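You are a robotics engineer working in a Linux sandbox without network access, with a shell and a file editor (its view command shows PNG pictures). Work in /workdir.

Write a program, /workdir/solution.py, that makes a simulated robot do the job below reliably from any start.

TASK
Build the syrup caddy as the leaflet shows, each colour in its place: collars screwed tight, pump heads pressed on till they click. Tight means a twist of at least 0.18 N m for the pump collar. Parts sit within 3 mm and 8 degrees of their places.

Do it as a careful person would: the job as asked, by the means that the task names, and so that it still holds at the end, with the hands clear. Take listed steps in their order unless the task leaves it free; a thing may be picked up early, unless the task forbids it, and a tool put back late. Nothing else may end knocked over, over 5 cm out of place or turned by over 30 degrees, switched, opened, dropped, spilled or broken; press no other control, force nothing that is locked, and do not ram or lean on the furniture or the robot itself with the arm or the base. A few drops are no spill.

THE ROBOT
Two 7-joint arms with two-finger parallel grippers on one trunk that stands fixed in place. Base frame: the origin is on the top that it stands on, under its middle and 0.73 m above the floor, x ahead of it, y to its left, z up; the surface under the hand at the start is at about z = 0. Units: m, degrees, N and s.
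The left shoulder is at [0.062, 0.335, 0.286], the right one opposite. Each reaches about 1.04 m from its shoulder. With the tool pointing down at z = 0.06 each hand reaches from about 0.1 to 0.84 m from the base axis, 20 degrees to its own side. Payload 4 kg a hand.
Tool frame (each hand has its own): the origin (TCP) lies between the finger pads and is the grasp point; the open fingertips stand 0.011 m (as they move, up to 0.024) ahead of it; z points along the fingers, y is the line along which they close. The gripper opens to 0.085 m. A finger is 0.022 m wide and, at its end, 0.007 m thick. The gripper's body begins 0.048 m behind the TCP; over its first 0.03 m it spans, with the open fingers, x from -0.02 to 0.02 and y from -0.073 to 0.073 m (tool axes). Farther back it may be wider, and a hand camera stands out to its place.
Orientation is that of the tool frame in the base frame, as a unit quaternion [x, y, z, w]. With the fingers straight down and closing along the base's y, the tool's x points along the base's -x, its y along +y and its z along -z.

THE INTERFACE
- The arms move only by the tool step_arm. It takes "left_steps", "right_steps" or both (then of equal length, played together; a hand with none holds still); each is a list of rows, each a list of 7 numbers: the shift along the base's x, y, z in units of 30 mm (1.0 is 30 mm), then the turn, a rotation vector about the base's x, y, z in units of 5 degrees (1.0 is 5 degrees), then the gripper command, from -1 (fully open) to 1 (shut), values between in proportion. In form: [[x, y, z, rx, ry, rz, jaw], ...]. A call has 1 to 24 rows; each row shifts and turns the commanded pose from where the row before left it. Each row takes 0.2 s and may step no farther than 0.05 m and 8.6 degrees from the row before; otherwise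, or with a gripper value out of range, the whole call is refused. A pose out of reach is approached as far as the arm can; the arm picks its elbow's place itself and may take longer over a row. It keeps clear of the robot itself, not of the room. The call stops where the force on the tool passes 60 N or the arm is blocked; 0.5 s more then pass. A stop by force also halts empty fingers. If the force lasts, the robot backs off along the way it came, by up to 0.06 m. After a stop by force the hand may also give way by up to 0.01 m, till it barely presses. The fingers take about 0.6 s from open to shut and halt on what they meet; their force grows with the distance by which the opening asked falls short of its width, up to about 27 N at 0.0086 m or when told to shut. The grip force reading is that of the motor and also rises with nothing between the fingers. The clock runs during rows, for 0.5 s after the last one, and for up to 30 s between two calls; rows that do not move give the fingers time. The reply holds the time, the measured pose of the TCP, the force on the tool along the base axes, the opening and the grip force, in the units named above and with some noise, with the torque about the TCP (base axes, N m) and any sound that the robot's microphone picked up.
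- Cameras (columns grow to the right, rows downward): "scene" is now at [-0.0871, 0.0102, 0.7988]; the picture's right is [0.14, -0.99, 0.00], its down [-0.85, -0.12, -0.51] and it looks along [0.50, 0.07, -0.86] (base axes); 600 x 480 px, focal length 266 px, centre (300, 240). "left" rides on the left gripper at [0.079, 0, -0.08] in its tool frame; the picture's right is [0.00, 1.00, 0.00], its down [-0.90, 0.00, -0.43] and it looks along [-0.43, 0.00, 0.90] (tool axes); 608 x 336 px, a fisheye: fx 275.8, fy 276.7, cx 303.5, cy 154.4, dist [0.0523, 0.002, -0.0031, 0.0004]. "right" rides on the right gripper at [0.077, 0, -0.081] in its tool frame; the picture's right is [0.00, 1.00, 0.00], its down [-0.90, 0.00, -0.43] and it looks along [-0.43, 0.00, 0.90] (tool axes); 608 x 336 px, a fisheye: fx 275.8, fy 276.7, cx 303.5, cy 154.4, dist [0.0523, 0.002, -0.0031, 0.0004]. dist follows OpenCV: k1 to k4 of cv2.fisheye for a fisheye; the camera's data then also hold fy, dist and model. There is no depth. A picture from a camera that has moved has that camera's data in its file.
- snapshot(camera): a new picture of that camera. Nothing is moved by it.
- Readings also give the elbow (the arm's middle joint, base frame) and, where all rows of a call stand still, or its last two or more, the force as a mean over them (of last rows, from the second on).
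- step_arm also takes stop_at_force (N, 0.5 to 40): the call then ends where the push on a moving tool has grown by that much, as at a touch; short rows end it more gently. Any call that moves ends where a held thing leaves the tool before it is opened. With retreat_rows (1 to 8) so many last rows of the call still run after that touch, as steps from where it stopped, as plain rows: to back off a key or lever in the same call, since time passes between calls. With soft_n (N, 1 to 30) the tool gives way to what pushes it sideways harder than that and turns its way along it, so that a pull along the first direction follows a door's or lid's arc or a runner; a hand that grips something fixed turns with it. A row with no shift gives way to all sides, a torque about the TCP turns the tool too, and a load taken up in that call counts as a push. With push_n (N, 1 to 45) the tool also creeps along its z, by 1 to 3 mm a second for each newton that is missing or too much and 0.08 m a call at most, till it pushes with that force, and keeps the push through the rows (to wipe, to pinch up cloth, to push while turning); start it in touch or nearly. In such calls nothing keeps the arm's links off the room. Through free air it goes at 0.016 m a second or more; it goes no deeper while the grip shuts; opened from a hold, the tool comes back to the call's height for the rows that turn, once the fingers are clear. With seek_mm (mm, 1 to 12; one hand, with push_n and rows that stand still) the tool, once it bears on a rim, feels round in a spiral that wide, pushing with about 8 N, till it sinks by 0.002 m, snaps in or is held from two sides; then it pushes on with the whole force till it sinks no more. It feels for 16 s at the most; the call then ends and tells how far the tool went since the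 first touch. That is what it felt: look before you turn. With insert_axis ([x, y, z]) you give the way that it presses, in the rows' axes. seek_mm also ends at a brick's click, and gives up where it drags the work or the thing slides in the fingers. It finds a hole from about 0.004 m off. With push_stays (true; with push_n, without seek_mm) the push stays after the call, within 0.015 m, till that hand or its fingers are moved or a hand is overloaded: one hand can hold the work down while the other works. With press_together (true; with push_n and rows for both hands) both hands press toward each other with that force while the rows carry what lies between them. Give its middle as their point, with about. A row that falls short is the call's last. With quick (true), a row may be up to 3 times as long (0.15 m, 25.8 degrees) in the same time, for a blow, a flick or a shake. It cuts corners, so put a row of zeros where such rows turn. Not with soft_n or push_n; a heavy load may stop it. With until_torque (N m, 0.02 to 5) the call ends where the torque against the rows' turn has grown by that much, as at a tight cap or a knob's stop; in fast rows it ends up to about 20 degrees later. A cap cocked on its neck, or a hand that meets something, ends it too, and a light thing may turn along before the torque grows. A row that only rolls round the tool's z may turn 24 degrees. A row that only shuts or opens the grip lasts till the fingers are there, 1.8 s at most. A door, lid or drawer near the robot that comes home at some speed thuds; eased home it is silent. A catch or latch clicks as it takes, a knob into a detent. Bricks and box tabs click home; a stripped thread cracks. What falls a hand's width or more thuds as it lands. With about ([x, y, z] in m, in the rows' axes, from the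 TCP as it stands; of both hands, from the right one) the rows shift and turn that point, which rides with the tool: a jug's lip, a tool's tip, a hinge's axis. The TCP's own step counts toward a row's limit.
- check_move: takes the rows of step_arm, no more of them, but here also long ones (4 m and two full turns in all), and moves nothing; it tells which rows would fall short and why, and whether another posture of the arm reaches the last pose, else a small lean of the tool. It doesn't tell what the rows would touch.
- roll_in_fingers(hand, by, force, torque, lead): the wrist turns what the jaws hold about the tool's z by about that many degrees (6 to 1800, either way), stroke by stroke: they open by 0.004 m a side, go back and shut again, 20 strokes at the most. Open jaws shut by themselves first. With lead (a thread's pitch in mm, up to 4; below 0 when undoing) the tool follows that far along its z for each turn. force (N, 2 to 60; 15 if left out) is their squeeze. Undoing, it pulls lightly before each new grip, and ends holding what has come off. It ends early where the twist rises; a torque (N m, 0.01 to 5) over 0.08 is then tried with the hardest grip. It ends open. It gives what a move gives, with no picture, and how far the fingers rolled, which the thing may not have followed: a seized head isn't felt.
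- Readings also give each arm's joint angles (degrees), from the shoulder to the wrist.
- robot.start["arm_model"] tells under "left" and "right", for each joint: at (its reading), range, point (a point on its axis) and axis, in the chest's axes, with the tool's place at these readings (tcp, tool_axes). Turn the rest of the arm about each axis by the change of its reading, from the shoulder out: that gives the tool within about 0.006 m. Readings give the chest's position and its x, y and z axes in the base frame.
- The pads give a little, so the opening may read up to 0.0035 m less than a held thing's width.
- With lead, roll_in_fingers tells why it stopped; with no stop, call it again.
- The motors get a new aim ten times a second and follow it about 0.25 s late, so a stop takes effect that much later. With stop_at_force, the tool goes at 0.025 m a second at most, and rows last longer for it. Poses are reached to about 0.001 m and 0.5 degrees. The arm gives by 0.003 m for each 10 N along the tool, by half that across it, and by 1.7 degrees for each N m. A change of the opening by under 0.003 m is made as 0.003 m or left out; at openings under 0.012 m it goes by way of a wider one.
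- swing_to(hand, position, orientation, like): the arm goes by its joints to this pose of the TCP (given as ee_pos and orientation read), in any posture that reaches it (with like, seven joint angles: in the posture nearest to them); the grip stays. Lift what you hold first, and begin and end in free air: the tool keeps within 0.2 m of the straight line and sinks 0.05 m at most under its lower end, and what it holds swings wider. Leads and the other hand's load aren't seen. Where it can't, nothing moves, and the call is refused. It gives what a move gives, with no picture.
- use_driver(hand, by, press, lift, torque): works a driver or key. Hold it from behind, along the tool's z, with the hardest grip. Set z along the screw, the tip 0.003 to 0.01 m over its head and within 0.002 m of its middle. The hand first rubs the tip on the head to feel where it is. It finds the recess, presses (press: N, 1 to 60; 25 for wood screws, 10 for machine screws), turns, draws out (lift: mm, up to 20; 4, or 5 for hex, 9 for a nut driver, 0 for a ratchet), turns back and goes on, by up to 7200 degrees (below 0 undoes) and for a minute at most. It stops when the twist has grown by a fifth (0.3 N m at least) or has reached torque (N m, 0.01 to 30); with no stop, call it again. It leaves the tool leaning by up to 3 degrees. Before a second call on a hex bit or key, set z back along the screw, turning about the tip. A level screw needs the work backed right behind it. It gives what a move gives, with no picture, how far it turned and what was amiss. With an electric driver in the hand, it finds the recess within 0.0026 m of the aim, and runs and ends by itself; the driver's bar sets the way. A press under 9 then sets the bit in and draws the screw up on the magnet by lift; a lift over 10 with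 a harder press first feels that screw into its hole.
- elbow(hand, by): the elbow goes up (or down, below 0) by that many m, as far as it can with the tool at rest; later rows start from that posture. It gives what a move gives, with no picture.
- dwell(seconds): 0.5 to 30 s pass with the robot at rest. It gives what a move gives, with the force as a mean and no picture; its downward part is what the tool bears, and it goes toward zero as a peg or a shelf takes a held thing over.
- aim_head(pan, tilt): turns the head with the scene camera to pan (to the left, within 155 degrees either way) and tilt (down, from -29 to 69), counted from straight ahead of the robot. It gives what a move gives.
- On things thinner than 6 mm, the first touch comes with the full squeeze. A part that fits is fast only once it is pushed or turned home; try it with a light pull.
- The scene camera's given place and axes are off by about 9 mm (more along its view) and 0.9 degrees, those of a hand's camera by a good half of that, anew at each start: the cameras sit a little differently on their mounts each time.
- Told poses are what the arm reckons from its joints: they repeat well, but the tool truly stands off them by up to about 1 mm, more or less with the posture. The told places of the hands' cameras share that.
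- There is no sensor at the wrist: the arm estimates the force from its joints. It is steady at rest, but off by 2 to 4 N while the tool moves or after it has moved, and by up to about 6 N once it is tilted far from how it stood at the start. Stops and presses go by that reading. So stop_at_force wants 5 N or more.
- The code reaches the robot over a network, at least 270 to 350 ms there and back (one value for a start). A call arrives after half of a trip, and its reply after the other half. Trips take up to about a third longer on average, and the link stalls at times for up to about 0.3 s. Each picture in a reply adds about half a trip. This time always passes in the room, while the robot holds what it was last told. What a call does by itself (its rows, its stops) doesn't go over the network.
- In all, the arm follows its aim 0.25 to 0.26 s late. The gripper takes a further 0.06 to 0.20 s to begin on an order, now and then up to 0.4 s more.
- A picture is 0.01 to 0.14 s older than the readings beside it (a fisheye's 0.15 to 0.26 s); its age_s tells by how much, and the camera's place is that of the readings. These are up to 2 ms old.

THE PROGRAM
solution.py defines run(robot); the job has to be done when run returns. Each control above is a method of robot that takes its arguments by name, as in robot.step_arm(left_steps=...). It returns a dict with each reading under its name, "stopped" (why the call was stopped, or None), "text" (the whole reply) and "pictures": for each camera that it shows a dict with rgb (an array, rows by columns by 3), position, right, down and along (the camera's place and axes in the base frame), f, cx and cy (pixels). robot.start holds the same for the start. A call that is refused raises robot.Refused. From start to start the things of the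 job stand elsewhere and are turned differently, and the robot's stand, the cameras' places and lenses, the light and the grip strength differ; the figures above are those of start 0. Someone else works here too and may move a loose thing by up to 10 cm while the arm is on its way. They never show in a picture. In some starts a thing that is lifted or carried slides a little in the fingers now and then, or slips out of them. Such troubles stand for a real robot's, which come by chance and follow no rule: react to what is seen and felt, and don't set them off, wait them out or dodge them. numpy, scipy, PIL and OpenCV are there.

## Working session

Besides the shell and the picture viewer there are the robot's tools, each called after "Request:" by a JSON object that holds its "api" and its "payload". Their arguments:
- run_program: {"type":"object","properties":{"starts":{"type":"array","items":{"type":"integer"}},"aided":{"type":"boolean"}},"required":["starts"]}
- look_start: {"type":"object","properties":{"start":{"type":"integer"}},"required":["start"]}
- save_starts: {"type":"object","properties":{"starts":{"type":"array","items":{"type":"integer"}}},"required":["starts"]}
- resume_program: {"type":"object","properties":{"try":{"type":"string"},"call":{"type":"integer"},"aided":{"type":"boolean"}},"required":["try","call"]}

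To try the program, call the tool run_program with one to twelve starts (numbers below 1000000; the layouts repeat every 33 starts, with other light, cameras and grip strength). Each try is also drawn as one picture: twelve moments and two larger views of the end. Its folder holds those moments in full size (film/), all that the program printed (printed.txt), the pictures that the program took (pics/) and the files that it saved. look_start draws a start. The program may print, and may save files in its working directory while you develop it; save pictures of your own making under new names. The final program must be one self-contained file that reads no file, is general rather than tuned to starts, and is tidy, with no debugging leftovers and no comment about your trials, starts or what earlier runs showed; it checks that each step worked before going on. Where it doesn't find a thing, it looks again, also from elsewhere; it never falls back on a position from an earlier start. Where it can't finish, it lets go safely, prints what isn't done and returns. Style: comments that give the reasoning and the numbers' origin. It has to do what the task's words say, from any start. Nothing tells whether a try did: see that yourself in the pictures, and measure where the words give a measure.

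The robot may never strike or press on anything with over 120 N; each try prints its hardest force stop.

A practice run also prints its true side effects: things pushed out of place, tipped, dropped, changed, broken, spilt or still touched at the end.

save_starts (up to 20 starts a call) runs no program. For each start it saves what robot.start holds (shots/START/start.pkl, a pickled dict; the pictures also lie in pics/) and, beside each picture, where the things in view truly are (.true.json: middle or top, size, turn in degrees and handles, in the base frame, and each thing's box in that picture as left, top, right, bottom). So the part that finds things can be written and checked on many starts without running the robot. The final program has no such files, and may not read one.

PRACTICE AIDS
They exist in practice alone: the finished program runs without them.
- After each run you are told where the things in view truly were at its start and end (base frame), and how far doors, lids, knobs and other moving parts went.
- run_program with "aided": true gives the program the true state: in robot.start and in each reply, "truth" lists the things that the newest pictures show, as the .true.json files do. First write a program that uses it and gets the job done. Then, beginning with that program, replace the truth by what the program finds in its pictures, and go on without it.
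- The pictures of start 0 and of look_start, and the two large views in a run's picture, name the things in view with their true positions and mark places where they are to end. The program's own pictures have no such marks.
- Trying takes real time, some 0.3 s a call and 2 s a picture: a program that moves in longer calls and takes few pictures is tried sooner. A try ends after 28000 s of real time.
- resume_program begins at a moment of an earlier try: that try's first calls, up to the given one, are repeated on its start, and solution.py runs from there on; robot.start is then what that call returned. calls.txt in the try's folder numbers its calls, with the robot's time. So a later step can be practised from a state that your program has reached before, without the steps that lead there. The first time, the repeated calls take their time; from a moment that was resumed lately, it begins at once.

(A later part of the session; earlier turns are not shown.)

Request:
{"api": "run_program", "payload": {"starts": [182,183,184,185,186,187,188,189,190,191,192,193], "aided": false}}

```text
start 182: the program ran to its end; ended at 1296 s after 413 calls; force stops 0; side effects: none; picture: runs/028_start182/film.png
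truly, at the start (base frame, m): syrup caddy middle [0.401, 0.034, 0.023], turned -90.0 degrees; lime pump bottle middle [0.613, 0.333, 0.053], turned 139.0 degrees; syrup pump middle [0.304, -0.165, 0.078], turned -90.0 degrees; lime name plate middle [0.39, -0.284, 0.027], turned -90.0 degrees; mango pump bottle middle [0.287, 0.456, 0.062], turned 110.0 degrees; syrup pump middle [0.39, -0.165, 0.078], turned -90.0 degrees; mango name plate middle [0.476, -0.284, 0.027], turned -90.0 degrees; ginger pump bottle middle [0.391, 0.442, 0.062], turned 2.0 degrees; syrup pump middle [0.476, -0.165, 0.078], turned -90.0 degrees; ginger name plate middle [0.304, -0.284, 0.027], turned -90.0 degrees; pump collar middle [0.28, 0.066, 0.011], turned -81.0 degrees; pump head middle [0.475, -0.38, 0.012], turned -125.0 degrees; pump collar middle [0.455, 0.317, 0.02], turned -119.0 degrees; pump head middle [0.577, -0.24, 0.012], turned -160.0 degrees; pump collar middle [0.169, 0.336, 0.011], turned 60.0 degrees; pump head middle [0.389, -0.222, 0.021], turned -90.0 degrees
truly, at the end (base frame, m): syrup caddy middle [0.401, 0.034, 0.023], turned -90.0 degrees; lime pump bottle middle [0.416, 0.122, 0.066], turned 90.0 degrees; syrup pump middle [0.417, 0.035, 0.092], turned -92.0 degrees; lime name plate middle [0.36, 0.122, 0.031], turned 90.0 degrees; mango pump bottle middle [0.416, 0.035, 0.066], turned 0.0 degrees; syrup pump middle [0.418, -0.054, 0.092], turned -120.0 degrees; mango name plate middle [0.361, 0.034, 0.031], turned 90.0 degrees; ginger pump bottle middle [0.418, -0.054, 0.066], turned -90.0 degrees; syrup pump middle [0.416, 0.123, 0.092], turned -29.0 degrees; ginger name plate middle [0.362, -0.054, 0.031], turned -90.0 degrees; pump collar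 middle [0.418, -0.054, 0.116], turned -42.0 degrees; pump head middle [0.403, 0.123, 0.162], turned -88.0 degrees; pump collar middle [0.416, 0.035, 0.116], turned 125.0 degrees; pump head middle [0.404, 0.035, 0.162], turned -91.0 degrees; pump collar middle [0.416, 0.122, 0.116], turned -32.0 degrees; pump head middle [0.405, -0.054, 0.162], turned -90.0 degrees
The caddy is built.

start 183: the program ran to its end; ended at 1362 s after 432 calls; force stops 0; side effects: none; picture: runs/028_start183/film.png
truly, at the start (base frame, m): syrup caddy middle [0.396, 0.029, 0.023], turned -88.0 degrees; lime pump bottle middle [0.53, 0.427, 0.053], turned -122.0 degrees; syrup pump middle [0.266, -0.231, 0.078], turned -82.0 degrees; lime name plate middle [0.368, -0.337, 0.027], turned -82.0 degrees; mango pump bottle middle [0.552, 0.31, 0.053], turned 179.0 degrees; syrup pump middle [0.351, -0.219, 0.078], turned -82.0 degrees; mango name plate middle [0.453, -0.324, 0.027], turned -82.0 degrees; ginger pump bottle middle [0.433, 0.266, 0.062], turned 19.0 degrees; syrup pump middle [0.436, -0.206, 0.078], turned -82.0 degrees; ginger name plate middle [0.283, -0.349, 0.027], turned -82.0 degrees; pump collar middle [0.256, 0.06, 0.011], turned 116.0 degrees; pump head middle [0.482, -0.278, 0.021], turned 2.0 degrees; pump collar middle [0.389, 0.413, 0.016], turned -117.0 degrees; pump head middle [0.621, -0.265, 0.012], turned 73.0 degrees; pump collar middle [0.44, 0.347, 0.02], turned -72.0 degrees; pump head middle [0.358, -0.275, 0.021], turned -82.0 degrees
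truly, at the end (base frame, m): syrup caddy middle [0.396, 0.029, 0.023], turned -89.0 degrees; lime pump bottle middle [0.41, 0.118, 0.066], turned -88.0 degrees; syrup pump middle [0.413, 0.03, 0.092], turned -14.0 degrees; lime name plate middle [0.354, 0.115, 0.031], turned 91.0 degrees; mango pump bottle middle [0.413, 0.03, 0.066], turned 92.0 degrees; syrup pump middle [0.415, -0.058, 0.092], turned -39.0 degrees; mango name plate middle [0.356, 0.027, 0.031], turned 91.0 degrees; ginger pump bottle middle [0.415, -0.058, 0.066], turned 1.0 degrees; syrup pump middle [0.411, 0.118, 0.092], turned -72.0 degrees; ginger name plate middle [0.358, -0.06, 0.031], turned 92.0 degrees; pump collar middle [0.413, 0.03, 0.116], turned 73.0 degrees; pump head middle [0.398, 0.118, 0.162], turned -89.0 degrees; pump collar middle [0.41, 0.118, 0.116], turned 5.0 degrees; pump head middle [0.4, 0.029, 0.162], turned -88.0 degrees; pump collar middle [0.415, -0.058, 0.116], turned 168.0 degrees; pump head middle [0.402, -0.059, 0.162], turned -87.0 degrees
The caddy is built.

start 184: the program ran to its end; ended at 1392 s after 446 calls; force stops 0; side effects: none; picture: runs/028_start184/film.png
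truly, at the start (base frame, m): syrup caddy middle [0.38, 0.0, 0.023], turned -90.0 degrees; lime pump bottle middle [0.183, 0.32, 0.053], turned -98.0 degrees; syrup pump middle [0.304, -0.215, 0.078], turned -90.0 degrees; lime name plate middle [0.39, -0.334, 0.027], turned -90.0 degrees; mango pump bottle middle [0.44, 0.324, 0.062], turned -113.0 degrees; syrup pump middle [0.39, -0.215, 0.078], turned -90.0 degrees; mango name plate middle [0.476, -0.334, 0.027], turned -90.0 degrees; ginger pump bottle middle [0.361, 0.224, 0.062], turned -54.0 degrees; syrup pump middle [0.476, -0.215, 0.078], turned -90.0 degrees; ginger name plate middle [0.304, -0.334, 0.027], turned -90.0 degrees; pump collar middle [0.182, -0.027, 0.011], turned 40.0 degrees; pump head middle [0.485, -0.098, 0.012], turned -66.0 degrees; pump collar middle [0.298, 0.439, 0.011], turned 122.0 degrees; pump head middle [0.2, -0.197, 0.012], turned -98.0 degrees; pump collar middle [0.485, 0.19, 0.02], turned -91.0 degrees; pump head middle [0.389, -0.272, 0.021], turned -90.0 degrees
truly, at the end (base frame, m): syrup caddy middle [0.38, 0.0, 0.023], turned -90.0 degrees; lime pump bottle middle [0.397, 0.088, 0.066], turned -90.0 degrees; syrup pump middle [0.396, -0.088, 0.092], turned -49.0 degrees; lime name plate middle [0.34, 0.088, 0.031], turned 89.0 degrees; mango pump bottle middle [0.397, -0.001, 0.066], turned -180.0 degrees; syrup pump middle [0.397, 0.088, 0.092], turned -83.0 degrees; mango name plate middle [0.34, 0.0, 0.031], turned 89.0 degrees; ginger pump bottle middle [0.396, -0.088, 0.066], turned -90.0 degrees; syrup pump middle [0.397, 0.0, 0.092], turned -28.0 degrees; ginger name plate middle [0.34, -0.088, 0.031], turned 90.0 degrees; pump collar middle [0.396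, -0.088, 0.116], turned 23.0 degrees; pump head middle [0.384, 0.088, 0.162], turned -90.0 degrees; pump collar middle [0.397, 0.088, 0.116], turned 121.0 degrees; pump head middle [0.384, 0.0, 0.162], turned -91.0 degrees; pump collar middle [0.397, -0.001, 0.116], turned -116.0 degrees; pump head middle [0.383, -0.088, 0.162], turned -90.0 degrees
The caddy is built.

start 185: the program ran to its end; ended at 1325 s after 428 calls; force stops 0; side effects: none; picture: runs/028_start185/film.png
truly, at the start (base frame, m): syrup caddy middle [0.392, 0.04, 0.023], turned -89.0 degrees; lime pump bottle middle [0.659, 0.328, 0.053], turned 133.0 degrees; syrup pump middle [0.3, -0.161, 0.078], turned -91.0 degrees; lime name plate middle [0.384, -0.282, 0.027], turned -91.0 degrees; mango pump bottle middle [0.188, 0.389, 0.053], turned -100.0 degrees; syrup pump middle [0.386, -0.163, 0.078], turned -91.0 degrees; mango name plate middle [0.47, -0.283, 0.027], turned -91.0 degrees; ginger pump bottle middle [0.595, 0.452, 0.053], turned 51.0 degrees; syrup pump middle [0.472, -0.164, 0.078], turned -91.0 degrees; ginger name plate middle [0.298, -0.28, 0.027], turned -91.0 degrees; pump collar middle [0.273, 0.116, 0.011], turned 107.0 degrees; pump head middle [0.497, -0.07, 0.012], turned 82.0 degrees; pump collar middle [0.46, 0.27, 0.02], turned 19.0 degrees; pump head middle [0.579, -0.249, 0.012], turned 20.0 degrees; pump collar middle [0.503, 0.192, 0.011], turned 60.0 degrees; pump head middle [0.384, -0.22, 0.021], turned -91.0 degrees
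truly, at the end (base frame, m): syrup caddy middle [0.392, 0.04, 0.023], turned -89.0 degrees; lime pump bottle middle [0.408, 0.128, 0.066], turned 91.0 degrees; syrup pump middle [0.408, 0.041, 0.092], turned -49.0 degrees; lime name plate middle [0.352, 0.127, 0.031], turned 90.0 degrees; mango pump bottle middle [0.409, 0.041, 0.066], turned 91.0 degrees; syrup pump middle [0.41, -0.049, 0.092], turned -88.0 degrees; mango name plate middle [0.352, 0.039, 0.031], turned 91.0 degrees; ginger pump bottle middle [0.41, -0.048, 0.066], turned 1.0 degrees; syrup pump middle [0.408, 0.127, 0.092], turned -77.0 degrees; ginger name plate middle [0.353, -0.048, 0.031], turned -89.0 degrees; pump collar middle [0.41, -0.048, 0.116], turned 112.0 degrees; pump head middle [0.395, 0.127, 0.162], turned -89.0 degrees; pump collar middle [0.409, 0.041, 0.116], turned -24.0 degrees; pump head middle [0.395, 0.041, 0.162], turned -91.0 degrees; pump collar middle [0.408, 0.128, 0.116], turned 62.0 degrees; pump head middle [0.397, -0.049, 0.162], turned -89.0 degrees
The caddy is built.

start 186: the program ran to its end; ended at 1517 s after 507 calls; force stops 0; side effects: none; picture: runs/028_start186/film.png
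truly, at the start (base frame, m): syrup caddy middle [0.37, 0.019, 0.023], turned -90.0 degrees; lime pump bottle middle [0.477, 0.267, 0.062], turned 63.0 degrees; syrup pump middle [0.304, -0.215, 0.078], turned -90.0 degrees; lime name plate middle [0.39, -0.334, 0.027], turned -90.0 degrees; mango pump bottle middle [0.302, 0.306, 0.062], turned -103.0 degrees; syrup pump middle [0.39, -0.215, 0.078], turned -90.0 degrees; mango name plate middle [0.476, -0.334, 0.027], turned -90.0 degrees; ginger pump bottle middle [0.416, 0.43, 0.053], turned -120.0 degrees; syrup pump middle [0.476, -0.215, 0.078], turned -90.0 degrees; ginger name plate middle [0.304, -0.334, 0.027], turned -90.0 degrees; pump collar middle [0.188, 0.093, 0.011], turned 168.0 degrees; pump head middle [0.494, -0.103, 0.012], turned -165.0 degrees; pump collar middle [0.168, 0.297, 0.011], turned 156.0 degrees; pump head middle [0.223, -0.158, 0.012], turned -87.0 degrees; pump collar middle [0.48, 0.1, 0.011], turned -90.0 degrees; pump head middle [0.389, -0.272, 0.021], turned -90.0 degrees
truly, at the end (base frame, m): syrup caddy middle [0.37, 0.019, 0.023], turned -90.0 degrees; lime pump bottle middle [0.387, 0.107, 0.066], turned 0.0 degrees; syrup pump middle [0.386, -0.069, 0.092], turned -62.0 degrees; lime name plate middle [0.33, 0.107, 0.031], turned 89.0 degrees; mango pump bottle middle [0.387, 0.019, 0.066], turned -90.0 degrees; syrup pump middle [0.387, 0.019, 0.092], turned -63.0 degrees; mango name plate middle [0.331, 0.019, 0.031], turned 89.0 degrees; ginger pump bottle middle [0.387, -0.069, 0.066], turned 180.0 degrees; syrup pump middle [0.387, 0.107, 0.092], turned -14.0 degrees; ginger name plate middle [0.33, -0.069, 0.031], turned 90.0 degrees; pump collar middle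 [0.387, 0.019, 0.116], turned 150.0 degrees; pump head middle [0.374, 0.108, 0.162], turned -91.0 degrees; pump collar middle [0.387, 0.107, 0.116], turned 113.0 degrees; pump head middle [0.374, 0.019, 0.162], turned -90.0 degrees; pump collar middle [0.387, -0.069, 0.116], turned -59.0 degrees; pump head middle [0.373, -0.069, 0.162], turned -88.0 degrees
Trying again: the mango plate slipped out of the fingers.
Trying again: no way was found to get the mango plate to its place.
Trying again: no way was found to get the mango plate to its place.
Trying again: no way was found to get the mango plate to its place.
The caddy is built.

start 187: the program ran to its end; ended at 1408 s after 461 calls; force stops 0; side effects: none; picture: runs/028_start187/film.png
truly, at the start (base frame, m): syrup caddy middle [0.392, 0.005, 0.023], turned -75.0 degrees; lime pump bottle middle [0.485, 0.248, 0.062], turned -121.0 degrees; syrup pump middle [0.304, -0.215, 0.078], turned -90.0 degrees; lime name plate middle [0.39, -0.334, 0.027], turned -90.0 degrees; mango pump bottle middle [0.653, 0.314, 0.053], turned 156.0 degrees; syrup pump middle [0.39, -0.215, 0.078], turned -90.0 degrees; mango name plate middle [0.476, -0.334, 0.027], turned -90.0 degrees; ginger pump bottle middle [0.391, 0.228, 0.062], turned 17.0 degrees; syrup pump middle [0.476, -0.215, 0.078], turned -90.0 degrees; ginger name plate middle [0.304, -0.334, 0.027], turned -90.0 degrees; pump collar middle [0.246, 0.091, 0.011], turned -165.0 degrees; pump head middle [0.212, -0.407, 0.012], turned 118.0 degrees; pump collar middle [0.183, 0.384, 0.011], turned -57.0 degrees; pump head middle [0.168, -0.175, 0.012], turned -80.0 degrees; pump collar middle [0.323, 0.421, 0.016], turned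 165.0 degrees; pump head middle [0.389, -0.272, 0.021], turned -90.0 degrees
truly, at the end (base frame, m): syrup caddy middle [0.392, 0.005, 0.023], turned -75.0 degrees; lime pump bottle middle [0.385, 0.094, 0.066], turned -165.0 degrees; syrup pump middle [0.431, -0.077, 0.092], turned -82.0 degrees; lime name plate middle [0.331, 0.079, 0.031], turned 104.0 degrees; mango pump bottle middle [0.408, 0.009, 0.066], turned -165.0 degrees; syrup pump middle [0.386, 0.094, 0.092], turned -6.0 degrees; mango name plate middle [0.353, -0.006, 0.031], turned 104.0 degrees; ginger pump bottle middle [0.43, -0.076, 0.066], turned 15.0 degrees; syrup pump middle [0.408, 0.008, 0.092], turned -31.0 degrees; ginger name plate middle [0.376, -0.091, 0.031], turned 105.0 degrees; pump collar middle [0.43, -0.076, 0.116], turned 150.0 degrees; pump head middle [0.373, 0.091, 0.162], turned -78.0 degrees; pump collar middle [0.408, 0.009, 0.116], turned -161.0 degrees; pump head middle [0.396, 0.005, 0.162], turned -76.0 degrees; pump collar middle [0.385, 0.094, 0.116], turned -117.0 degrees; pump head middle [0.418, -0.08, 0.162], turned -74.0 degrees
The caddy is built.

start 188: the program ran to its end; ended at 4370 s after 1074 calls; force stops 0; side effects: sp plate1 is still touched; picture: runs/028_start188/film.png
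truly, at the start (base frame, m): syrup caddy middle [0.38, 0.0, 0.023], turned -90.0 degrees; lime pump bottle middle [0.49, 0.122, 0.053], turned -129.0 degrees; syrup pump middle [0.303, -0.23, 0.078], turned -87.0 degrees; lime name plate middle [0.396, -0.345, 0.027], turned -87.0 degrees; mango pump bottle middle [0.162, 0.344, 0.053], turned -39.0 degrees; syrup pump middle [0.389, -0.226, 0.078], turned -87.0 degrees; mango name plate middle [0.482, -0.34, 0.027], turned -87.0 degrees; ginger pump bottle middle [0.374, 0.204, 0.062], turned -50.0 degrees; syrup pump middle [0.475, -0.221, 0.078], turned -87.0 degrees; ginger name plate middle [0.31, -0.349, 0.027], turned -87.0 degrees; pump collar middle [0.253, 0.011, 0.011], turned -35.0 degrees; pump head middle [0.306, -0.284, 0.021], turned 84.0 degrees; pump collar middle [0.248, 0.451, 0.011], turned 3.0 degrees; pump head middle [0.216, -0.155, 0.012], turned 144.0 degrees; pump collar middle [0.498, -0.072, 0.011], turned -118.0 degrees; pump head middle [0.391, -0.283, 0.021], turned -87.0 degrees
truly, at the end (base frame, m): syrup caddy middle [0.38, 0.0, 0.023], turned -90.0 degrees; lime pump bottle middle [0.397, 0.087, 0.066], turned -90.0 degrees; syrup pump middle [0.396, -0.087, 0.092], turned -75.0 degrees; lime name plate middle [0.34, 0.088, 0.031], turned 89.0 degrees; mango pump bottle middle [0.396, -0.001, 0.066], turned -90.0 degrees; syrup pump middle [0.396, 0.0, 0.092], turned -73.0 degrees; mango name plate middle [0.368, -0.31, 0.661], turned 1.0 degrees; ginger pump bottle middle [0.396, -0.088, 0.066], turned -90.0 degrees; syrup pump middle [0.396, 0.088, 0.092], turned -23.0 degrees; ginger name plate middle [0.34, -0.088, 0.031], turned -90.0 degrees; pump collar middle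 [0.396, -0.088, 0.116], turned -65.0 degrees; pump head middle [0.383, 0.088, 0.162], turned -90.0 degrees; pump collar middle [0.397, 0.087, 0.116], turned 7.0 degrees; pump head middle [0.383, 0.0, 0.162], turned -90.0 degrees; pump collar middle [0.396, -0.001, 0.116], turned -115.0 degrees; pump head middle [0.383, -0.087, 0.162], turned -90.0 degrees
Trying again: the mango plate doesn't go in.
Trying again: the mango plate can't be found.
Trying again: the mango plate can't be found.
Trying again: the mango plate can't be found.
Trying again: the mango plate can't be found.
Trying again: the mango plate can't be found.
Trying again: the mango plate can't be found.
Trying again: the mango plate can't be found.
Trying again: the mango plate can't be found.
Trying again: the mango plate can't be found.
Stopped: the mango plate couldn't be built in. Not done: plate (mango)

start 189: the program ran to its end; ended at 1749 s after 579 calls; force stops 0; side effects: none; picture: runs/028_start189/film.png
truly, at the start (base frame, m): syrup caddy middle [0.33, -0.05, 0.023], turned -90.0 degrees; lime pump bottle middle [0.507, 0.243, 0.053], turned -127.0 degrees; syrup pump middle [0.254, -0.265, 0.078], turned -90.0 degrees; lime name plate middle [0.34, -0.384, 0.027], turned -90.0 degrees; mango pump bottle middle [0.446, 0.028, 0.053], turned 177.0 degrees; syrup pump middle [0.34, -0.265, 0.078], turned -90.0 degrees; mango name plate middle [0.426, -0.384, 0.027], turned -90.0 degrees; ginger pump bottle middle [0.148, 0.262, 0.057], turned 49.0 degrees; syrup pump middle [0.426, -0.265, 0.078], turned -90.0 degrees; ginger name plate middle [0.254, -0.384, 0.027], turned -90.0 degrees; pump collar middle [0.171, 0.154, 0.015], turned 173.0 degrees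; pump head middle [0.097, -0.22, 0.012], turned 156.0 degrees; pump collar middle [0.307, 0.397, 0.011], turned 163.0 degrees; pump head middle [0.537, -0.36, 0.012], turned 85.0 degrees; pump collar middle [0.303, 0.131, 0.015], turned 46.0 degrees; pump head middle [0.339, -0.322, 0.021], turned -90.0 degrees
truly, at the end (base frame, m): syrup caddy middle [0.33, -0.05, 0.023], turned -90.0 degrees; lime pump bottle middle [0.347, 0.038, 0.066], turned 180.0 degrees; syrup pump middle [0.347, -0.049, 0.092], turned -121.0 degrees; lime name plate middle [0.291, 0.038, 0.031], turned 90.0 degrees; mango pump bottle middle [0.346, -0.049, 0.066], turned 0.0 degrees; syrup pump middle [0.346, -0.138, 0.092], turned -65.0 degrees; mango name plate middle [0.29, -0.049, 0.031], turned 90.0 degrees; ginger pump bottle middle [0.346, -0.138, 0.066], turned 90.0 degrees; syrup pump middle [0.347, 0.038, 0.092], turned -35.0 degrees; ginger name plate middle [0.289, -0.137, 0.031], turned 89.0 degrees; pump collar middle [0.347, 0.038, 0.116], turned 120.0 degrees; pump head middle [0.334, 0.038, 0.162], turned -92.0 degrees; pump collar middle [0.346, -0.049, 0.116], turned -32.0 degrees; pump head middle [0.334, -0.048, 0.162], turned -96.0 degrees; pump collar middle [0.346, -0.138, 0.116], turned 1.0 degrees; pump head middle [0.333, -0.138, 0.162], turned -90.0 degrees
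Trying again: the mango bottle slipped out of the fingers.
Trying again: the lime head slipped out of the fingers.
Trying again: the lime plate slipped out of the fingers.
The caddy is built.

start 190: the program ran to its end; ended at 1543 s after 506 calls; force stops 0; side effects: none; picture: runs/028_start190/film.png
truly, at the start (base frame, m): syrup caddy middle [0.378, -0.001, 0.023], turned -92.0 degrees; lime pump bottle middle [0.489, 0.124, 0.053], turned -153.0 degrees; syrup pump middle [0.287, -0.2, 0.078], turned -90.0 degrees; lime name plate middle [0.373, -0.319, 0.027], turned -90.0 degrees; mango pump bottle middle [0.556, 0.433, 0.026], turned -149.0 degrees; syrup pump middle [0.373, -0.2, 0.078], turned -90.0 degrees; mango name plate middle [0.459, -0.32, 0.027], turned -90.0 degrees; ginger pump bottle middle [0.426, 0.437, 0.053], turned -179.0 degrees; syrup pump middle [0.459, -0.201, 0.078], turned -90.0 degrees; ginger name plate middle [0.287, -0.319, 0.027], turned -90.0 degrees; pump collar middle [0.256, 0.045, 0.011], turned 170.0 degrees; pump head middle [0.565, -0.273, 0.012], turned -10.0 degrees; pump collar middle [0.439, 0.325, 0.02], turned 122.0 degrees; pump head middle [0.424, -0.398, 0.012], turned 101.0 degrees; pump collar middle [0.322, 0.453, 0.011], turned -144.0 degrees; pump head middle [0.372, -0.257, 0.021], turned -90.0 degrees
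truly, at the end (base frame, m): syrup caddy middle [0.378, -0.001, 0.023], turned -92.0 degrees; lime pump bottle middle [0.398, 0.087, 0.066], turned 178.0 degrees; syrup pump middle [0.391, -0.089, 0.092], turned -97.0 degrees; lime name plate middle [0.341, 0.089, 0.031], turned 88.0 degrees; mango pump bottle middle [0.394, -0.001, 0.066], turned 88.0 degrees; syrup pump middle [0.394, -0.001, 0.092], turned -45.0 degrees; mango name plate middle [0.339, 0.001, 0.031], turned 88.0 degrees; ginger pump bottle middle [0.392, -0.089, 0.066], turned 88.0 degrees; syrup pump middle [0.397, 0.087, 0.092], turned -93.0 degrees; ginger name plate middle [0.335, -0.087, 0.031], turned 88.0 degrees; pump collar middle [0.392, -0.089, 0.116], turned 133.0 degrees; pump head middle [0.384, 0.088, 0.162], turned -93.0 degrees; pump collar middle [0.394, -0.001, 0.116], turned 154.0 degrees; pump head middle [0.381, 0.0, 0.162], turned -91.0 degrees; pump collar middle [0.398, 0.087, 0.116], turned 122.0 degrees; pump head middle [0.378, -0.088, 0.162], turned -92.0 degrees
Trying again: the mango head slipped out of the fingers.
Trying again: no way was found to get the mango head to its place.
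Trying again: swing_to was refused: it found no way there; nothing moved.
Trying again: the lime plate slipped out of the fingers.
The caddy is built.

start 191: the program ran to its end; ended at 1375 s after 437 calls; force stops 0; side effects: none; picture: runs/028_start191/film.png
truly, at the start (base frame, m): syrup caddy middle [0.327, 0.036, 0.023], turned -92.0 degrees; lime pump bottle middle [0.396, 0.34, 0.062], turned -172.0 degrees; syrup pump middle [0.251, -0.169, 0.078], turned -90.0 degrees; lime name plate middle [0.336, -0.289, 0.027], turned -90.0 degrees; mango pump bottle middle [0.532, 0.409, 0.026], turned 89.0 degrees; syrup pump middle [0.337, -0.17, 0.078], turned -90.0 degrees; mango name plate middle [0.422, -0.29, 0.027], turned -90.0 degrees; ginger pump bottle middle [0.402, 0.49, 0.053], turned 168.0 degrees; syrup pump middle [0.423, -0.171, 0.078], turned -90.0 degrees; ginger name plate middle [0.25, -0.288, 0.027], turned -90.0 degrees; pump collar middle [0.14, 0.037, 0.011], turned -159.0 degrees; pump head middle [0.557, -0.293, 0.012], turned -150.0 degrees; pump collar middle [0.509, 0.348, 0.011], turned 91.0 degrees; pump head middle [0.443, -0.084, 0.012], turned 163.0 degrees; pump collar middle [0.429, 0.095, 0.011], turned 141.0 degrees; pump head middle [0.336, -0.227, 0.021], turned -90.0 degrees
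truly, at the end (base frame, m): syrup caddy middle [0.327, 0.036, 0.023], turned -92.0 degrees; lime pump bottle middle [0.347, 0.124, 0.066], turned 178.0 degrees; syrup pump middle [0.34, -0.052, 0.092], turned -96.0 degrees; lime name plate middle [0.29, 0.126, 0.031], turned 87.0 degrees; mango pump bottle middle [0.343, 0.035, 0.066], turned 88.0 degrees; syrup pump middle [0.343, 0.036, 0.092], turned -85.0 degrees; mango name plate middle [0.286, 0.038, 0.031], turned 88.0 degrees; ginger pump bottle middle [0.34, -0.052, 0.066], turned 88.0 degrees; syrup pump middle [0.346, 0.124, 0.092], turned -86.0 degrees; ginger name plate middle [0.283, -0.05, 0.031], turned 88.0 degrees; pump collar middle [0.343, 0.035, 0.116], turned 176.0 degrees; pump head middle [0.333, 0.125, 0.162], turned -94.0 degrees; pump collar middle [0.347, 0.124, 0.116], turned -34.0 degrees; pump head middle [0.33, 0.036, 0.162], turned -92.0 degrees; pump collar middle [0.34, -0.052, 0.116], turned 60.0 degrees; pump head middle [0.327, -0.052, 0.162], turned -92.0 degrees
The caddy is built.

start 192: the program ran to its end; ended at 1526 s after 496 calls; force stops 0; side effects: none; picture: runs/028_start192/film.png
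truly, at the start (base frame, m): syrup caddy middle [0.391, 0.007, 0.023], turned -116.0 degrees; lime pump bottle middle [0.468, 0.244, 0.062], turned 81.0 degrees; syrup pump middle [0.27, -0.204, 0.078], turned -91.0 degrees; lime name plate middle [0.355, -0.324, 0.027], turned -91.0 degrees; mango pump bottle middle [0.188, 0.333, 0.053], turned -6.0 degrees; syrup pump middle [0.356, -0.205, 0.078], turned -91.0 degrees; mango name plate middle [0.441, -0.325, 0.027], turned -91.0 degrees; ginger pump bottle middle [0.175, 0.429, 0.053], turned 52.0 degrees; syrup pump middle [0.442, -0.206, 0.078], turned -91.0 degrees; ginger name plate middle [0.269, -0.323, 0.027], turned -91.0 degrees; pump collar middle [0.202, -0.061, 0.011], turned -100.0 degrees; pump head middle [0.603, -0.342, 0.012], turned -179.0 degrees; pump collar middle [0.536, 0.247, 0.016], turned -176.0 degrees; pump head middle [0.294, -0.419, 0.012], turned 99.0 degrees; pump collar middle [0.503, 0.373, 0.02], turned -87.0 degrees; pump head middle [0.354, -0.262, 0.021], turned -91.0 degrees
truly, at the end (base frame, m): syrup caddy middle [0.391, 0.007, 0.023], turned -116.0 degrees; lime pump bottle middle [0.444, 0.079, 0.066], turned 64.0 degrees; syrup pump middle [0.367, -0.08, 0.092], turned -42.0 degrees; lime name plate middle [0.393, 0.104, 0.031], turned 64.0 degrees; mango pump bottle middle [0.406, 0.0, 0.066], turned -26.0 degrees; syrup pump middle [0.445, 0.079, 0.092], turned -70.0 degrees; mango name plate middle [0.355, 0.024, 0.031], turned 63.0 degrees; ginger pump bottle middle [0.368, -0.08, 0.066], turned 64.0 degrees; syrup pump middle [0.406, 0.0, 0.092], turned -66.0 degrees; ginger name plate middle [0.317, -0.055, 0.031], turned 64.0 degrees; pump collar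 middle [0.368, -0.08, 0.116], turned -133.0 degrees; pump head middle [0.433, 0.085, 0.162], turned -116.0 degrees; pump collar middle [0.444, 0.079, 0.116], turned 87.0 degrees; pump head middle [0.394, 0.006, 0.162], turned -115.0 degrees; pump collar middle [0.406, 0.0, 0.116], turned -33.0 degrees; pump head middle [0.355, -0.074, 0.162], turned -114.0 degrees
Trying again: the white pump slipped out of the fingers.
The caddy is built.

start 193: the program ran to its end; ended at 1296 s after 415 calls; force stops 0; side effects: none; picture: runs/028_start193/film.png
truly, at the start (base frame, m): syrup caddy middle [0.372, 0.058, 0.023], turned -95.0 degrees; lime pump bottle middle [0.189, 0.373, 0.053], turned -165.0 degrees; syrup pump middle [0.304, -0.165, 0.078], turned -90.0 degrees; lime name plate middle [0.39, -0.284, 0.027], turned -90.0 degrees; mango pump bottle middle [0.498, 0.138, 0.053], turned -80.0 degrees; syrup pump middle [0.39, -0.165, 0.078], turned -90.0 degrees; mango name plate middle [0.476, -0.284, 0.027], turned -90.0 degrees; ginger pump bottle middle [0.277, 0.48, 0.053], turned 156.0 degrees; syrup pump middle [0.476, -0.165, 0.078], turned -90.0 degrees; ginger name plate middle [0.304, -0.284, 0.027], turned -90.0 degrees; pump collar middle [0.265, 0.083, 0.011], turned 160.0 degrees; pump head middle [0.417, -0.386, 0.012], turned 72.0 degrees; pump collar middle [0.484, 0.275, 0.02], turned 25.0 degrees; pump head middle [0.11, -0.174, 0.012], turned -95.0 degrees; pump collar middle [0.5, 0.355, 0.02], turned -112.0 degrees; pump head middle [0.389, -0.222, 0.021], turned -90.0 degrees
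truly, at the end (base frame, m): syrup caddy middle [0.372, 0.058, 0.023], turned -96.0 degrees; lime pump bottle middle [0.398, 0.144, 0.066], turned 174.0 degrees; syrup pump middle [0.379, -0.03, 0.092], turned -57.0 degrees; lime name plate middle [0.342, 0.15, 0.031], turned 84.0 degrees; mango pump bottle middle [0.388, 0.056, 0.066], turned -6.0 degrees; syrup pump middle [0.388, 0.056, 0.092], turned -97.0 degrees; mango name plate middle [0.332, 0.063, 0.031], turned 83.0 degrees; ginger pump bottle middle [0.379, -0.031, 0.066], turned -6.0 degrees; syrup pump middle [0.397, 0.144, 0.092], turned -82.0 degrees; ginger name plate middle [0.323, -0.025, 0.031], turned 84.0 degrees; pump collar middle [0.379, -0.031, 0.116], turned 73.0 degrees; pump head middle [0.384, 0.146, 0.162], turned -97.0 degrees; pump collar middle [0.388, 0.056, 0.116], turned -63.0 degrees; pump head middle [0.375, 0.057, 0.162], turned -97.0 degrees; pump collar middle [0.398, 0.144, 0.116], turned 120.0 degrees; pump head middle [0.366, -0.028, 0.162], turned -99.0 degrees
Trying again: the ginger plate slipped out of the fingers.
The caddy is built.
```

View /workdir/runs/028_start188/film.png

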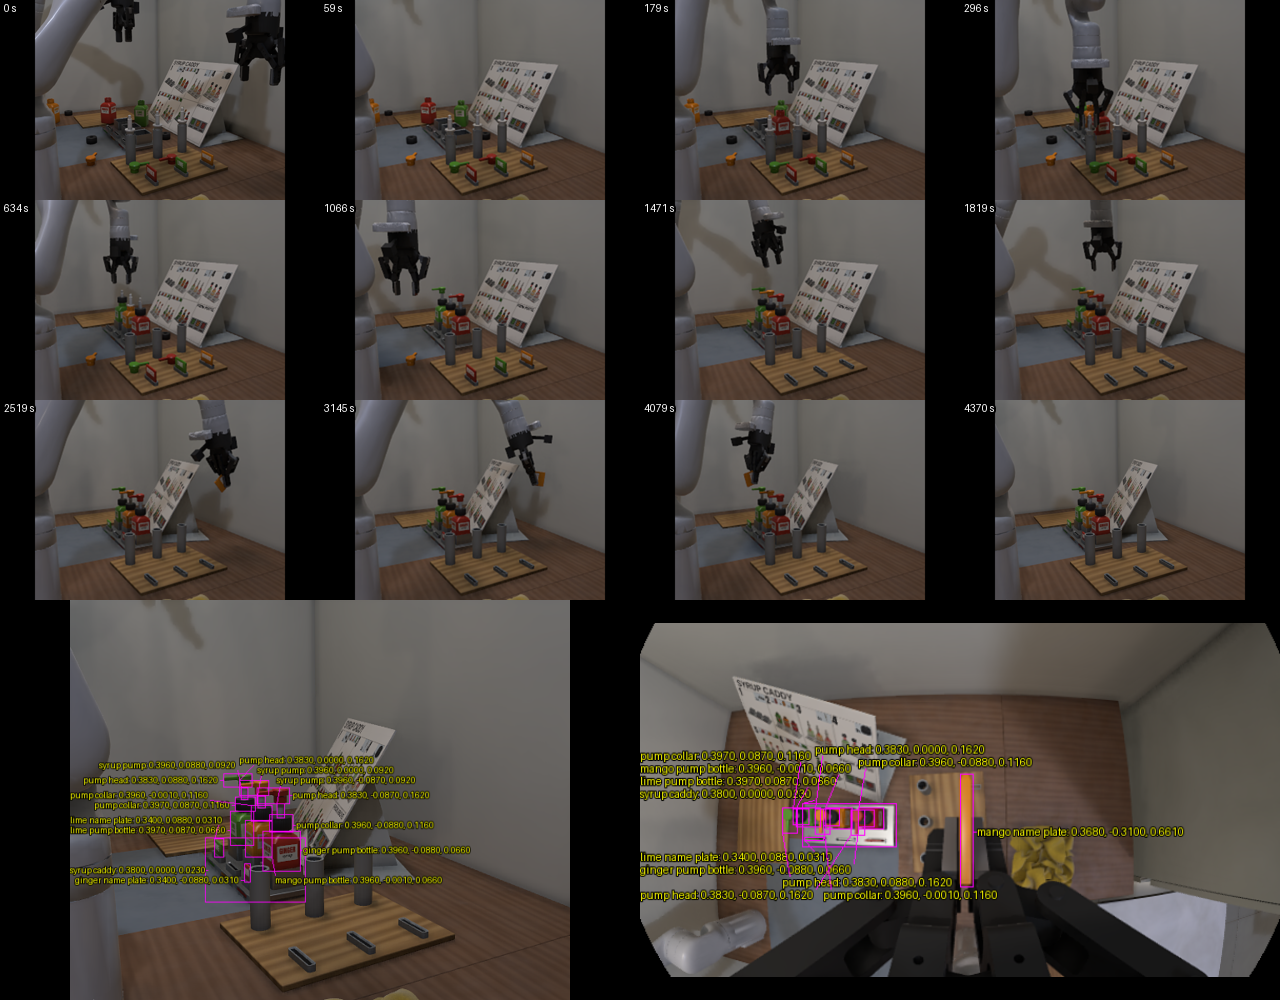

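```bash
cd /workdir && ls runs/028_start188 | head -20; cat runs/028_start188/printed.txt | head -30; grep -n "" runs/028_start188/calls.txt | sed -n 380,470p | cut -c1-220
```

```text
calls.txt
film
film.png
pics
printed.txt
solution.py
Trying again: the mango plate doesn't go in.
Trying again: the mango plate can't be found.
Trying again: the mango plate can't be found.
Trying again: the mango plate can't be found.
Trying again: the mango plate can't be found.
Trying again: the mango plate can't be found.
Trying again: the mango plate can't be found.
Trying again: the mango plate can't be found.
Trying again: the mango plate can't be found.
Trying again: the mango plate can't be found.
Stopped: the mango plate couldn't be built in. Not done: plate (mango)
380:380 1246.2 s step_arm
381:381 1249.0 s step_arm
382:382 1250.3 s step_arm
383:383 1252.1 s step_arm
384:384 1252.5 s snapshot
385:385 1254.3 s step_arm
386:386 1256.2 s step_arm
387:387 1261.2 s swing_to
388:388 1261.6 s snapshot
389:389 1267.8 s step_arm
390:390 1268.1 s snapshot
391:391 1269.8 s step_arm
392:392 1273.3 s step_arm
393:393 1275.3 s step_arm
394:394 1278.2 s step_arm
395:395 1278.5 s snapshot
396:396 1284.5 s swing_to
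397:397 1291.2 s step_arm
398:398 1292.8 s step_arm
399:399 1293.2 s snapshot
400:400 1295.2 s step_arm
401:401 1296.3 s step_arm
402:402 1298.0 s step_arm
403:403 1315.1 s step_arm
404:404 1316.5 s step_arm
405:405 1318.0 s step_arm
406:406 1318.4 s snapshot
407:407 1320.5 s step_arm
408:408 1322.2 s step_arm
409:409 1323.7 s step_arm
410:410 1341.0 s step_arm
411:411 1342.1 s step_arm
412:412 1344.0 s step_arm
413:413 1344.4 s snapshot
414:414 1354.3 s step_arm
415:415 1355.9 s step_arm
416:416 1356.3 s snapshot
417:417 1358.3 s step_arm
418:418 1359.5 s step_arm
419:419 1360.6 s step_arm
420:420 1362.2 s step_arm
421:421 1363.8 s step_arm
422:422 1374.3 s step_arm
423:423 1375.7 s step_arm
424:424 1377.3 s step_arm
425:425 1377.8 s snapshot
426:426 1379.8 s step_arm
427:427 1381.0 s step_arm
428:428 1382.6 s step_arm
429:429 1384.2 s step_arm
430:430 1397.3 s step_arm
431:431 1399.3 s step_arm
432:432 1407.4 s swing_to
433:433 1410.7 s swing_to
434:434 1411.1 s snapshot
435:435 1414.5 s swing_to
436:436 1414.9 s snapshot
437:437 1419.2 s swing_to
438:438 1423.1 s swing_to
439:439 1423.5 s snapshot
440:440 1430.3 s swing_to
441:441 1430.7 s snapshot
442:442 1434.2 s swing_to
443:443 1434.6 s snapshot
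444:444 1438.5 s swing_to
445:445 1439.0 s snapshot
446:446 1447.7 s swing_to
447:447 1448.2 s snapshot
448:448 1454.0 s swing_to
449:449 1454.5 s snapshot
450:450 1456.9 s swing_to
451:451 1457.3 s snapshot
452:452 1471.2 s swing_to
453:453 1477.5 s swing_to
454:454 1477.9 s snapshot
455:455 1480.6 s swing_to
456:456 1481.0 s snapshot
457:457 1482.8 s swing_to
458:458 1483.2 s snapshot
459:459 1486.2 s swing_to
460:460 1486.6 s snapshot
461:461 1492.3 s swing_to
462:462 1492.7 s snapshot
463:463 1495.6 s swing_to
464:464 1496.0 s snapshot
465:465 1500.2 s swing_to
466:466 1500.5 s snapshot
467:467 1504.9 s swing_to
468:468 1505.3 s snapshot
469:469 1510.2 s swing_to
470:470 1510.6 s snapshot
```

```bash
cd /workdir && wc -l src/*.py && cat dev/pics.py && grep -nE "^(def|class) |^    def " src/p*.py
```

```text
   142 src/p0_geometry.py
   122 src/p1_things.py
   135 src/p2_view.py
   294 src/p3_fit.py
   391 src/p4_world.py
   258 src/p5_arm.py
   329 src/p6_plan.py
   645 src/p7_job.py
  2316 total
"""contact sheet of a run's pictures by call number: pics.py RUN c0 c1 [cols] [scale]"""
import sys,glob,cv2,numpy as np
run,c0,c1=sys.argv[1],int(sys.argv[2]),int(sys.argv[3]); cols=int(sys.argv[4]) if len(sys.argv)>4 else 3; k=float(sys.argv[5]) if len(sys.argv)>5 else 1
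calls=[l.split() for l in open(f'runs/{run}/calls.txt') if 'snapshot' in l]
pics=[p for p in sorted(glob.glob(f'runs/{run}/pics/*.png')) if '/000_' not in p]
print(len(calls),len(pics))
ims=[]
for c,p in zip(calls,pics):
    if c0<=int(c[0])<=c1:
        im=cv2.imread(p); im=(255*(im/255.)**.7).astype(np.uint8); im=cv2.resize(im,None,fx=k,fy=k,interpolation=cv2.INTER_AREA if k<1 else cv2.INTER_CUBIC)
        cv2.putText(im,f'c{c[0]} {p[-13:-4]}',(4,16),0,.55,(0,255,255),2); ims.append(im)
h,w=ims[0].shape[:2]; S=np.zeros((-(-len(ims)//cols)*h,cols*w,3),np.uint8)
for j,i in enumerate(ims): S[j//cols*h:][:h,j%cols*w:][:,:w]=i
cv2.imwrite('tmp/pics.png',S)
src/p0_geometry.py:23:class Trouble(Exception):
src/p0_geometry.py:27:class Barred(Trouble):
src/p0_geometry.py:31:class Touched(Trouble):
src/p0_geometry.py:35:class NoWay(Trouble):
src/p0_geometry.py:41:def shift(x=0.0, y=0.0, z=0.0):
src/p0_geometry.py:47:def turn(axis, degrees):
src/p0_geometry.py:55:def inverse(pose):
src/p0_geometry.py:59:def carry(pose, points):
src/p0_geometry.py:64:def moved(pose, by):
src/p0_geometry.py:71:def norm(vectors):
src/p0_geometry.py:75:def unit(vectors):
src/p0_geometry.py:79:def cross(a, b):
src/p0_geometry.py:84:def angle_between(a, b):
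src/p0_geometry.py:88:def tilt_of(pose):
src/p0_geometry.py:92:def yaw_of(pose):
src/p0_geometry.py:96:def upright(pose):
src/p0_geometry.py:100:def grid(*axes):
src/p0_geometry.py:104:def tool_pose(x, y, z, yaw=0.0, pitch=0.0):
src/p0_geometry.py:109:class Prism:
src/p0_geometry.py:115:    def __init__(self, z0, z1, width, depth=None, radius=None, x=0.0, y=0.0, top=None):
src/p0_geometry.py:125:    def _ring(width, depth, radius, z):
src/p0_geometry.py:132:    def distance(self, points):
src/p0_geometry.py:140:def apart(a, b):
src/p1_things.py:52:def seat_of(kind, place):
src/p1_things.py:58:def in_holder(part, pose):
src/p1_things.py:64:class Thing:
src/p1_things.py:76:    def __post_init__(self):
src/p1_things.py:82:    def __str__(self):
src/p1_things.py:86:    def centre(self):
src/p1_things.py:89:    def placed(self, pose):
src/p1_things.py:93:    def distance(self, points):
src/p1_things.py:101:def hand_balls(opening):
src/p1_things.py:110:    def link(start, end, count, across, radius):
src/p2_view.py:5:class View:
src/p2_view.py:8:    def __init__(self, number, picture, camera, tool, opening):
src/p2_view.py:19:    def pose(self):
src/p2_view.py:23:    def eye(self):
src/p2_view.py:26:    def project(self, points):
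src/p2_view.py:34:    def rays(self, pixels):
src/p2_view.py:43:    def clear(self):
src/p2_view.py:58:    def cover(self, thing):
src/p2_view.py:65:    def mask(self, colour):
src/p2_view.py:75:    def read(self, image, pixels):
src/p2_view.py:80:    def colours(self, pixels):
src/p2_view.py:86:class Camera:
src/p2_view.py:91:def calibrate(views):
src/p2_view.py:108:    def mount(figures):
src/p2_view.py:113:    def meet(figures):
src/p3_fit.py:5:def ramp(value, zero, one):
src/p3_fit.py:9:def likeness(colour, rgb):
src/p3_fit.py:39:class Screens:
src/p3_fit.py:42:    def __init__(self, things, grow=0.0):
src/p3_fit.py:47:    def hide(self, points, eye, behind=False):
src/p3_fit.py:62:def outline(thing, pose, eye, spacing):
src/p3_fit.py:104:def find_edges(colour, view, points, normals, outer, span):
src/p3_fit.py:112:    def at(values, by):
src/p3_fit.py:139:def fit(thing, pose, views, screens, slack, spans=(8, 8, 5, 3, 2, 2), frame=None):
src/p3_fit.py:183:def search(thing, pose, view, screens, slack, frame=None, tries=16):
src/p3_fit.py:196:def turned_to_spout(head, views, screens):
src/p3_fit.py:217:def lettering_up(pose, views, screens):
src/p3_fit.py:232:def skin_of(kind):
src/p3_fit.py:248:class Patches:
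src/p3_fit.py:251:    def __init__(self, part, spot, views, screens, alike):
src/p3_fit.py:264:    def overlap(self, poses, blur=0.5):
src/p3_fit.py:278:    def likeliest(self, spot, floor):
src/p4_world.py:24:def resting(up):
src/p4_world.py:30:def settled(part, pose, levels):
src/p4_world.py:42:def mosaic(views, points, value, screens=None, behind=False):
src/p4_world.py:54:def slide(sheet, thing, heights, band):
src/p4_world.py:67:def matching(colour):
src/p4_world.py:71:class World:
src/p4_world.py:74:    def __init__(self):
src/p4_world.py:83:    def screens(self, *without):
src/p4_world.py:86:    def alike(self, part):
src/p4_world.py:91:    def read_leaflet(self, spots):
src/p4_world.py:127:    def map_room(self):
src/p4_world.py:152:    def floor_at(self, points, heights=None):
src/p4_world.py:157:    def levels(self, points):
src/p4_world.py:164:    def skyline(self, held=None):
src/p4_world.py:169:    def clearance(self, balls, things):
src/p4_world.py:183:    def best_views(self, thing, centre, views, count):
src/p4_world.py:191:    def find_caddy(self, caddy, views):
src/p4_world.py:216:    def best_fit(self, thing, guesses, views, slack):
src/p4_world.py:228:    def spots(self, part, views, heights, size):
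src/p4_world.py:243:    def guesses(self, part, spot, views, ways):
src/p4_world.py:271:    def fit_at(self, part, spot, views):
src/p4_world.py:287:    def patches(self, part, spot, views):
src/p4_world.py:290:    def fit_anyhow(self, part, spot, views):
src/p4_world.py:299:    def doubted(self, part, pose, share, views):
src/p4_world.py:310:    def refit(self, part, views):
src/p4_world.py:314:    def steadiest(self, part, leaning, views, flat=(None, 0.0)):
src/p4_world.py:329:    def find_part(self, part, views, anyhow=False, near=None):
src/p4_world.py:349:    def empty_holders(self, part):
src/p4_world.py:357:    def fit_standing(self, part, foot, views):
src/p4_world.py:364:    def find_in_tube(self, pump, views):
src/p4_world.py:371:    def find_lying(self, pump, views):
src/p5_arm.py:8:class Chain:
src/p5_arm.py:11:    def __init__(self, model, chest):
src/p5_arm.py:22:    def forward(self, joints):
src/p5_arm.py:32:    def solve(self, tools):
src/p5_arm.py:57:    def balls(self, joints):
src/p5_arm.py:66:def carry_balls(poses, balls):
src/p5_arm.py:71:def rod(start, end, width):
src/p5_arm.py:77:class Arm:
src/p5_arm.py:80:    def __init__(self, name, robot, readings, world):
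src/p5_arm.py:96:    def tool(self):
src/p5_arm.py:102:    def joints(self):
src/p5_arm.py:106:    def opening(self):
src/p5_arm.py:109:    def outline(self, joints):
src/p5_arm.py:116:    def load(self):
src/p5_arm.py:124:    def call(self, control, **arguments):
src/p5_arm.py:143:    def rows(self, target, step):
src/p5_arm.py:150:    def line(self, target, step=0.04, **options):
src/p5_arm.py:159:    def go(self, target, within=0.5 * MM, **options):
src/p5_arm.py:171:    def grip(self, opening):
src/p5_arm.py:175:    def make_ready(self, opening):
src/p5_arm.py:181:    def feel_in(self, force, spiral):
src/p5_arm.py:186:    def swing(self, joints):
src/p5_arm.py:193:    def sweep(self, start, end, obstacles):
src/p5_arm.py:201:    def travel(self, target):
src/p5_arm.py:234:    def raised(self, tools, balls=None):
src/p5_arm.py:240:    def rise(self, step=0.04):
src/p5_arm.py:248:    def rest(self):
src/p5_arm.py:253:    def look(self):
src/p6_plan.py:39:class Grasp:
src/p6_plan.py:47:def pinches(part):
src/p6_plan.py:65:def grasps_of(kind, anyhow=False):
src/p6_plan.py:86:def spins(pose, count):
src/p6_plan.py:90:def ball_gap(a, b):
src/p6_plan.py:94:class Planner:
src/p6_plan.py:97:    def __init__(self, world, arms):
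src/p6_plan.py:102:    def rate(self, arm, part, tools, widths, measured=False):
src/p6_plan.py:136:    def picks(self, arm, part, pose, anyhow=False):
src/p6_plan.py:146:    def places(self, arm, part, grasps, poses):
src/p6_plan.py:153:    def direct(self, arm, part, grasps):
src/p6_plan.py:160:    def onward(self, part, pose):
src/p6_plan.py:170:    def stages(self, part):
src/p6_plan.py:176:    def free_spots(self, part):
src/p6_plan.py:190:    def to_be_rid(self, arm):
src/p6_plan.py:204:    def staged(self, arm, part, grasps, known):
src/p6_plan.py:216:    def cleared(self, arm, part, grasps):
src/p6_plan.py:226:    def handed(self, arm, part, grasps):
src/p6_plan.py:255:    def best(self, part, choices, afresh=False):
src/p6_plan.py:275:    def to_pick(self, part):
src/p6_plan.py:287:    def can_take(self, part, without=None):
src/p6_plan.py:298:    def in_the_way(self, part, loose):
src/p6_plan.py:309:    def to_go_on(self, arm, afresh=False):
src/p6_plan.py:313:    def meeting(self, giver, take):
src/p7_job.py:29:def nearest_alike(kind, pose, former):
src/p7_job.py:37:class Job:
src/p7_job.py:38:    def __init__(self, robot):
src/p7_job.py:50:    def survey(self, arm, aside=0):
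src/p7_job.py:61:    def study_leaflet(self):
src/p7_job.py:71:    def learn_room(self):
src/p7_job.py:85:    def recognise(self, thing, anyhow=False, near=None):
src/p7_job.py:105:    def place(self, thing, pose):
src/p7_job.py:113:    def lose(self, thing):
src/p7_job.py:116:    def look(self, arm):
src/p7_job.py:132:    def holder_of(self, part):
src/p7_job.py:135:    def loose(self):
src/p7_job.py:139:    def lookers(self, y):
src/p7_job.py:143:    def look_at(self, spot):
src/p7_job.py:178:    def find(self, thing):
src/p7_job.py:197:    def find_missing(self):
src/p7_job.py:202:    def confirm(self, part, view):
src/p7_job.py:221:    def measure_held(self, arm):
src/p7_job.py:246:    def measure_seat(self, part, view):
src/p7_job.py:271:    def part_at(self, kind, neighbour):
src/p7_job.py:277:    def fly_to(self, arm, tool):
src/p7_job.py:284:    def come_over(self, arm, tool):
src/p7_job.py:295:    def pick(self, part):
src/p7_job.py:330:    def take(self, arm, part, grasp, tool):
src/p7_job.py:351:    def let_go(self, arm):
src/p7_job.py:358:    def hover(self, arm, pose):
src/p7_job.py:368:    def lower(self, arm, pose, depth, force):
src/p7_job.py:379:    def insert(self, arm, pose, building):
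src/p7_job.py:405:    def sticks(self, arm):
src/p7_job.py:419:    def press_head(self, arm, head):
src/p7_job.py:433:    def tighten(self, arm, collar):
src/p7_job.py:458:    def set_down(self, arm, pose):
src/p7_job.py:471:    def get_rid(self, arm):
src/p7_job.py:486:    def hand_over(self, giver, grasp):
src/p7_job.py:502:    def is_at_place(self, part, high=0.0):
src/p7_job.py:512:    def bring(self, part):
src/p7_job.py:530:    def check(self, part, view):
src/p7_job.py:547:    def aim_spout(self, arm, head):
src/p7_job.py:563:    def build_in(self, part):
src/p7_job.py:580:    def review(self):
src/p7_job.py:595:    def build(self):
src/p7_job.py:626:    def clear_hands(self):
src/p7_job.py:636:def run(robot):
```

```bash
cd /workdir && python3 dev/pics.py 028_start188 384 445 4 0.62
```

```text
405 405
```

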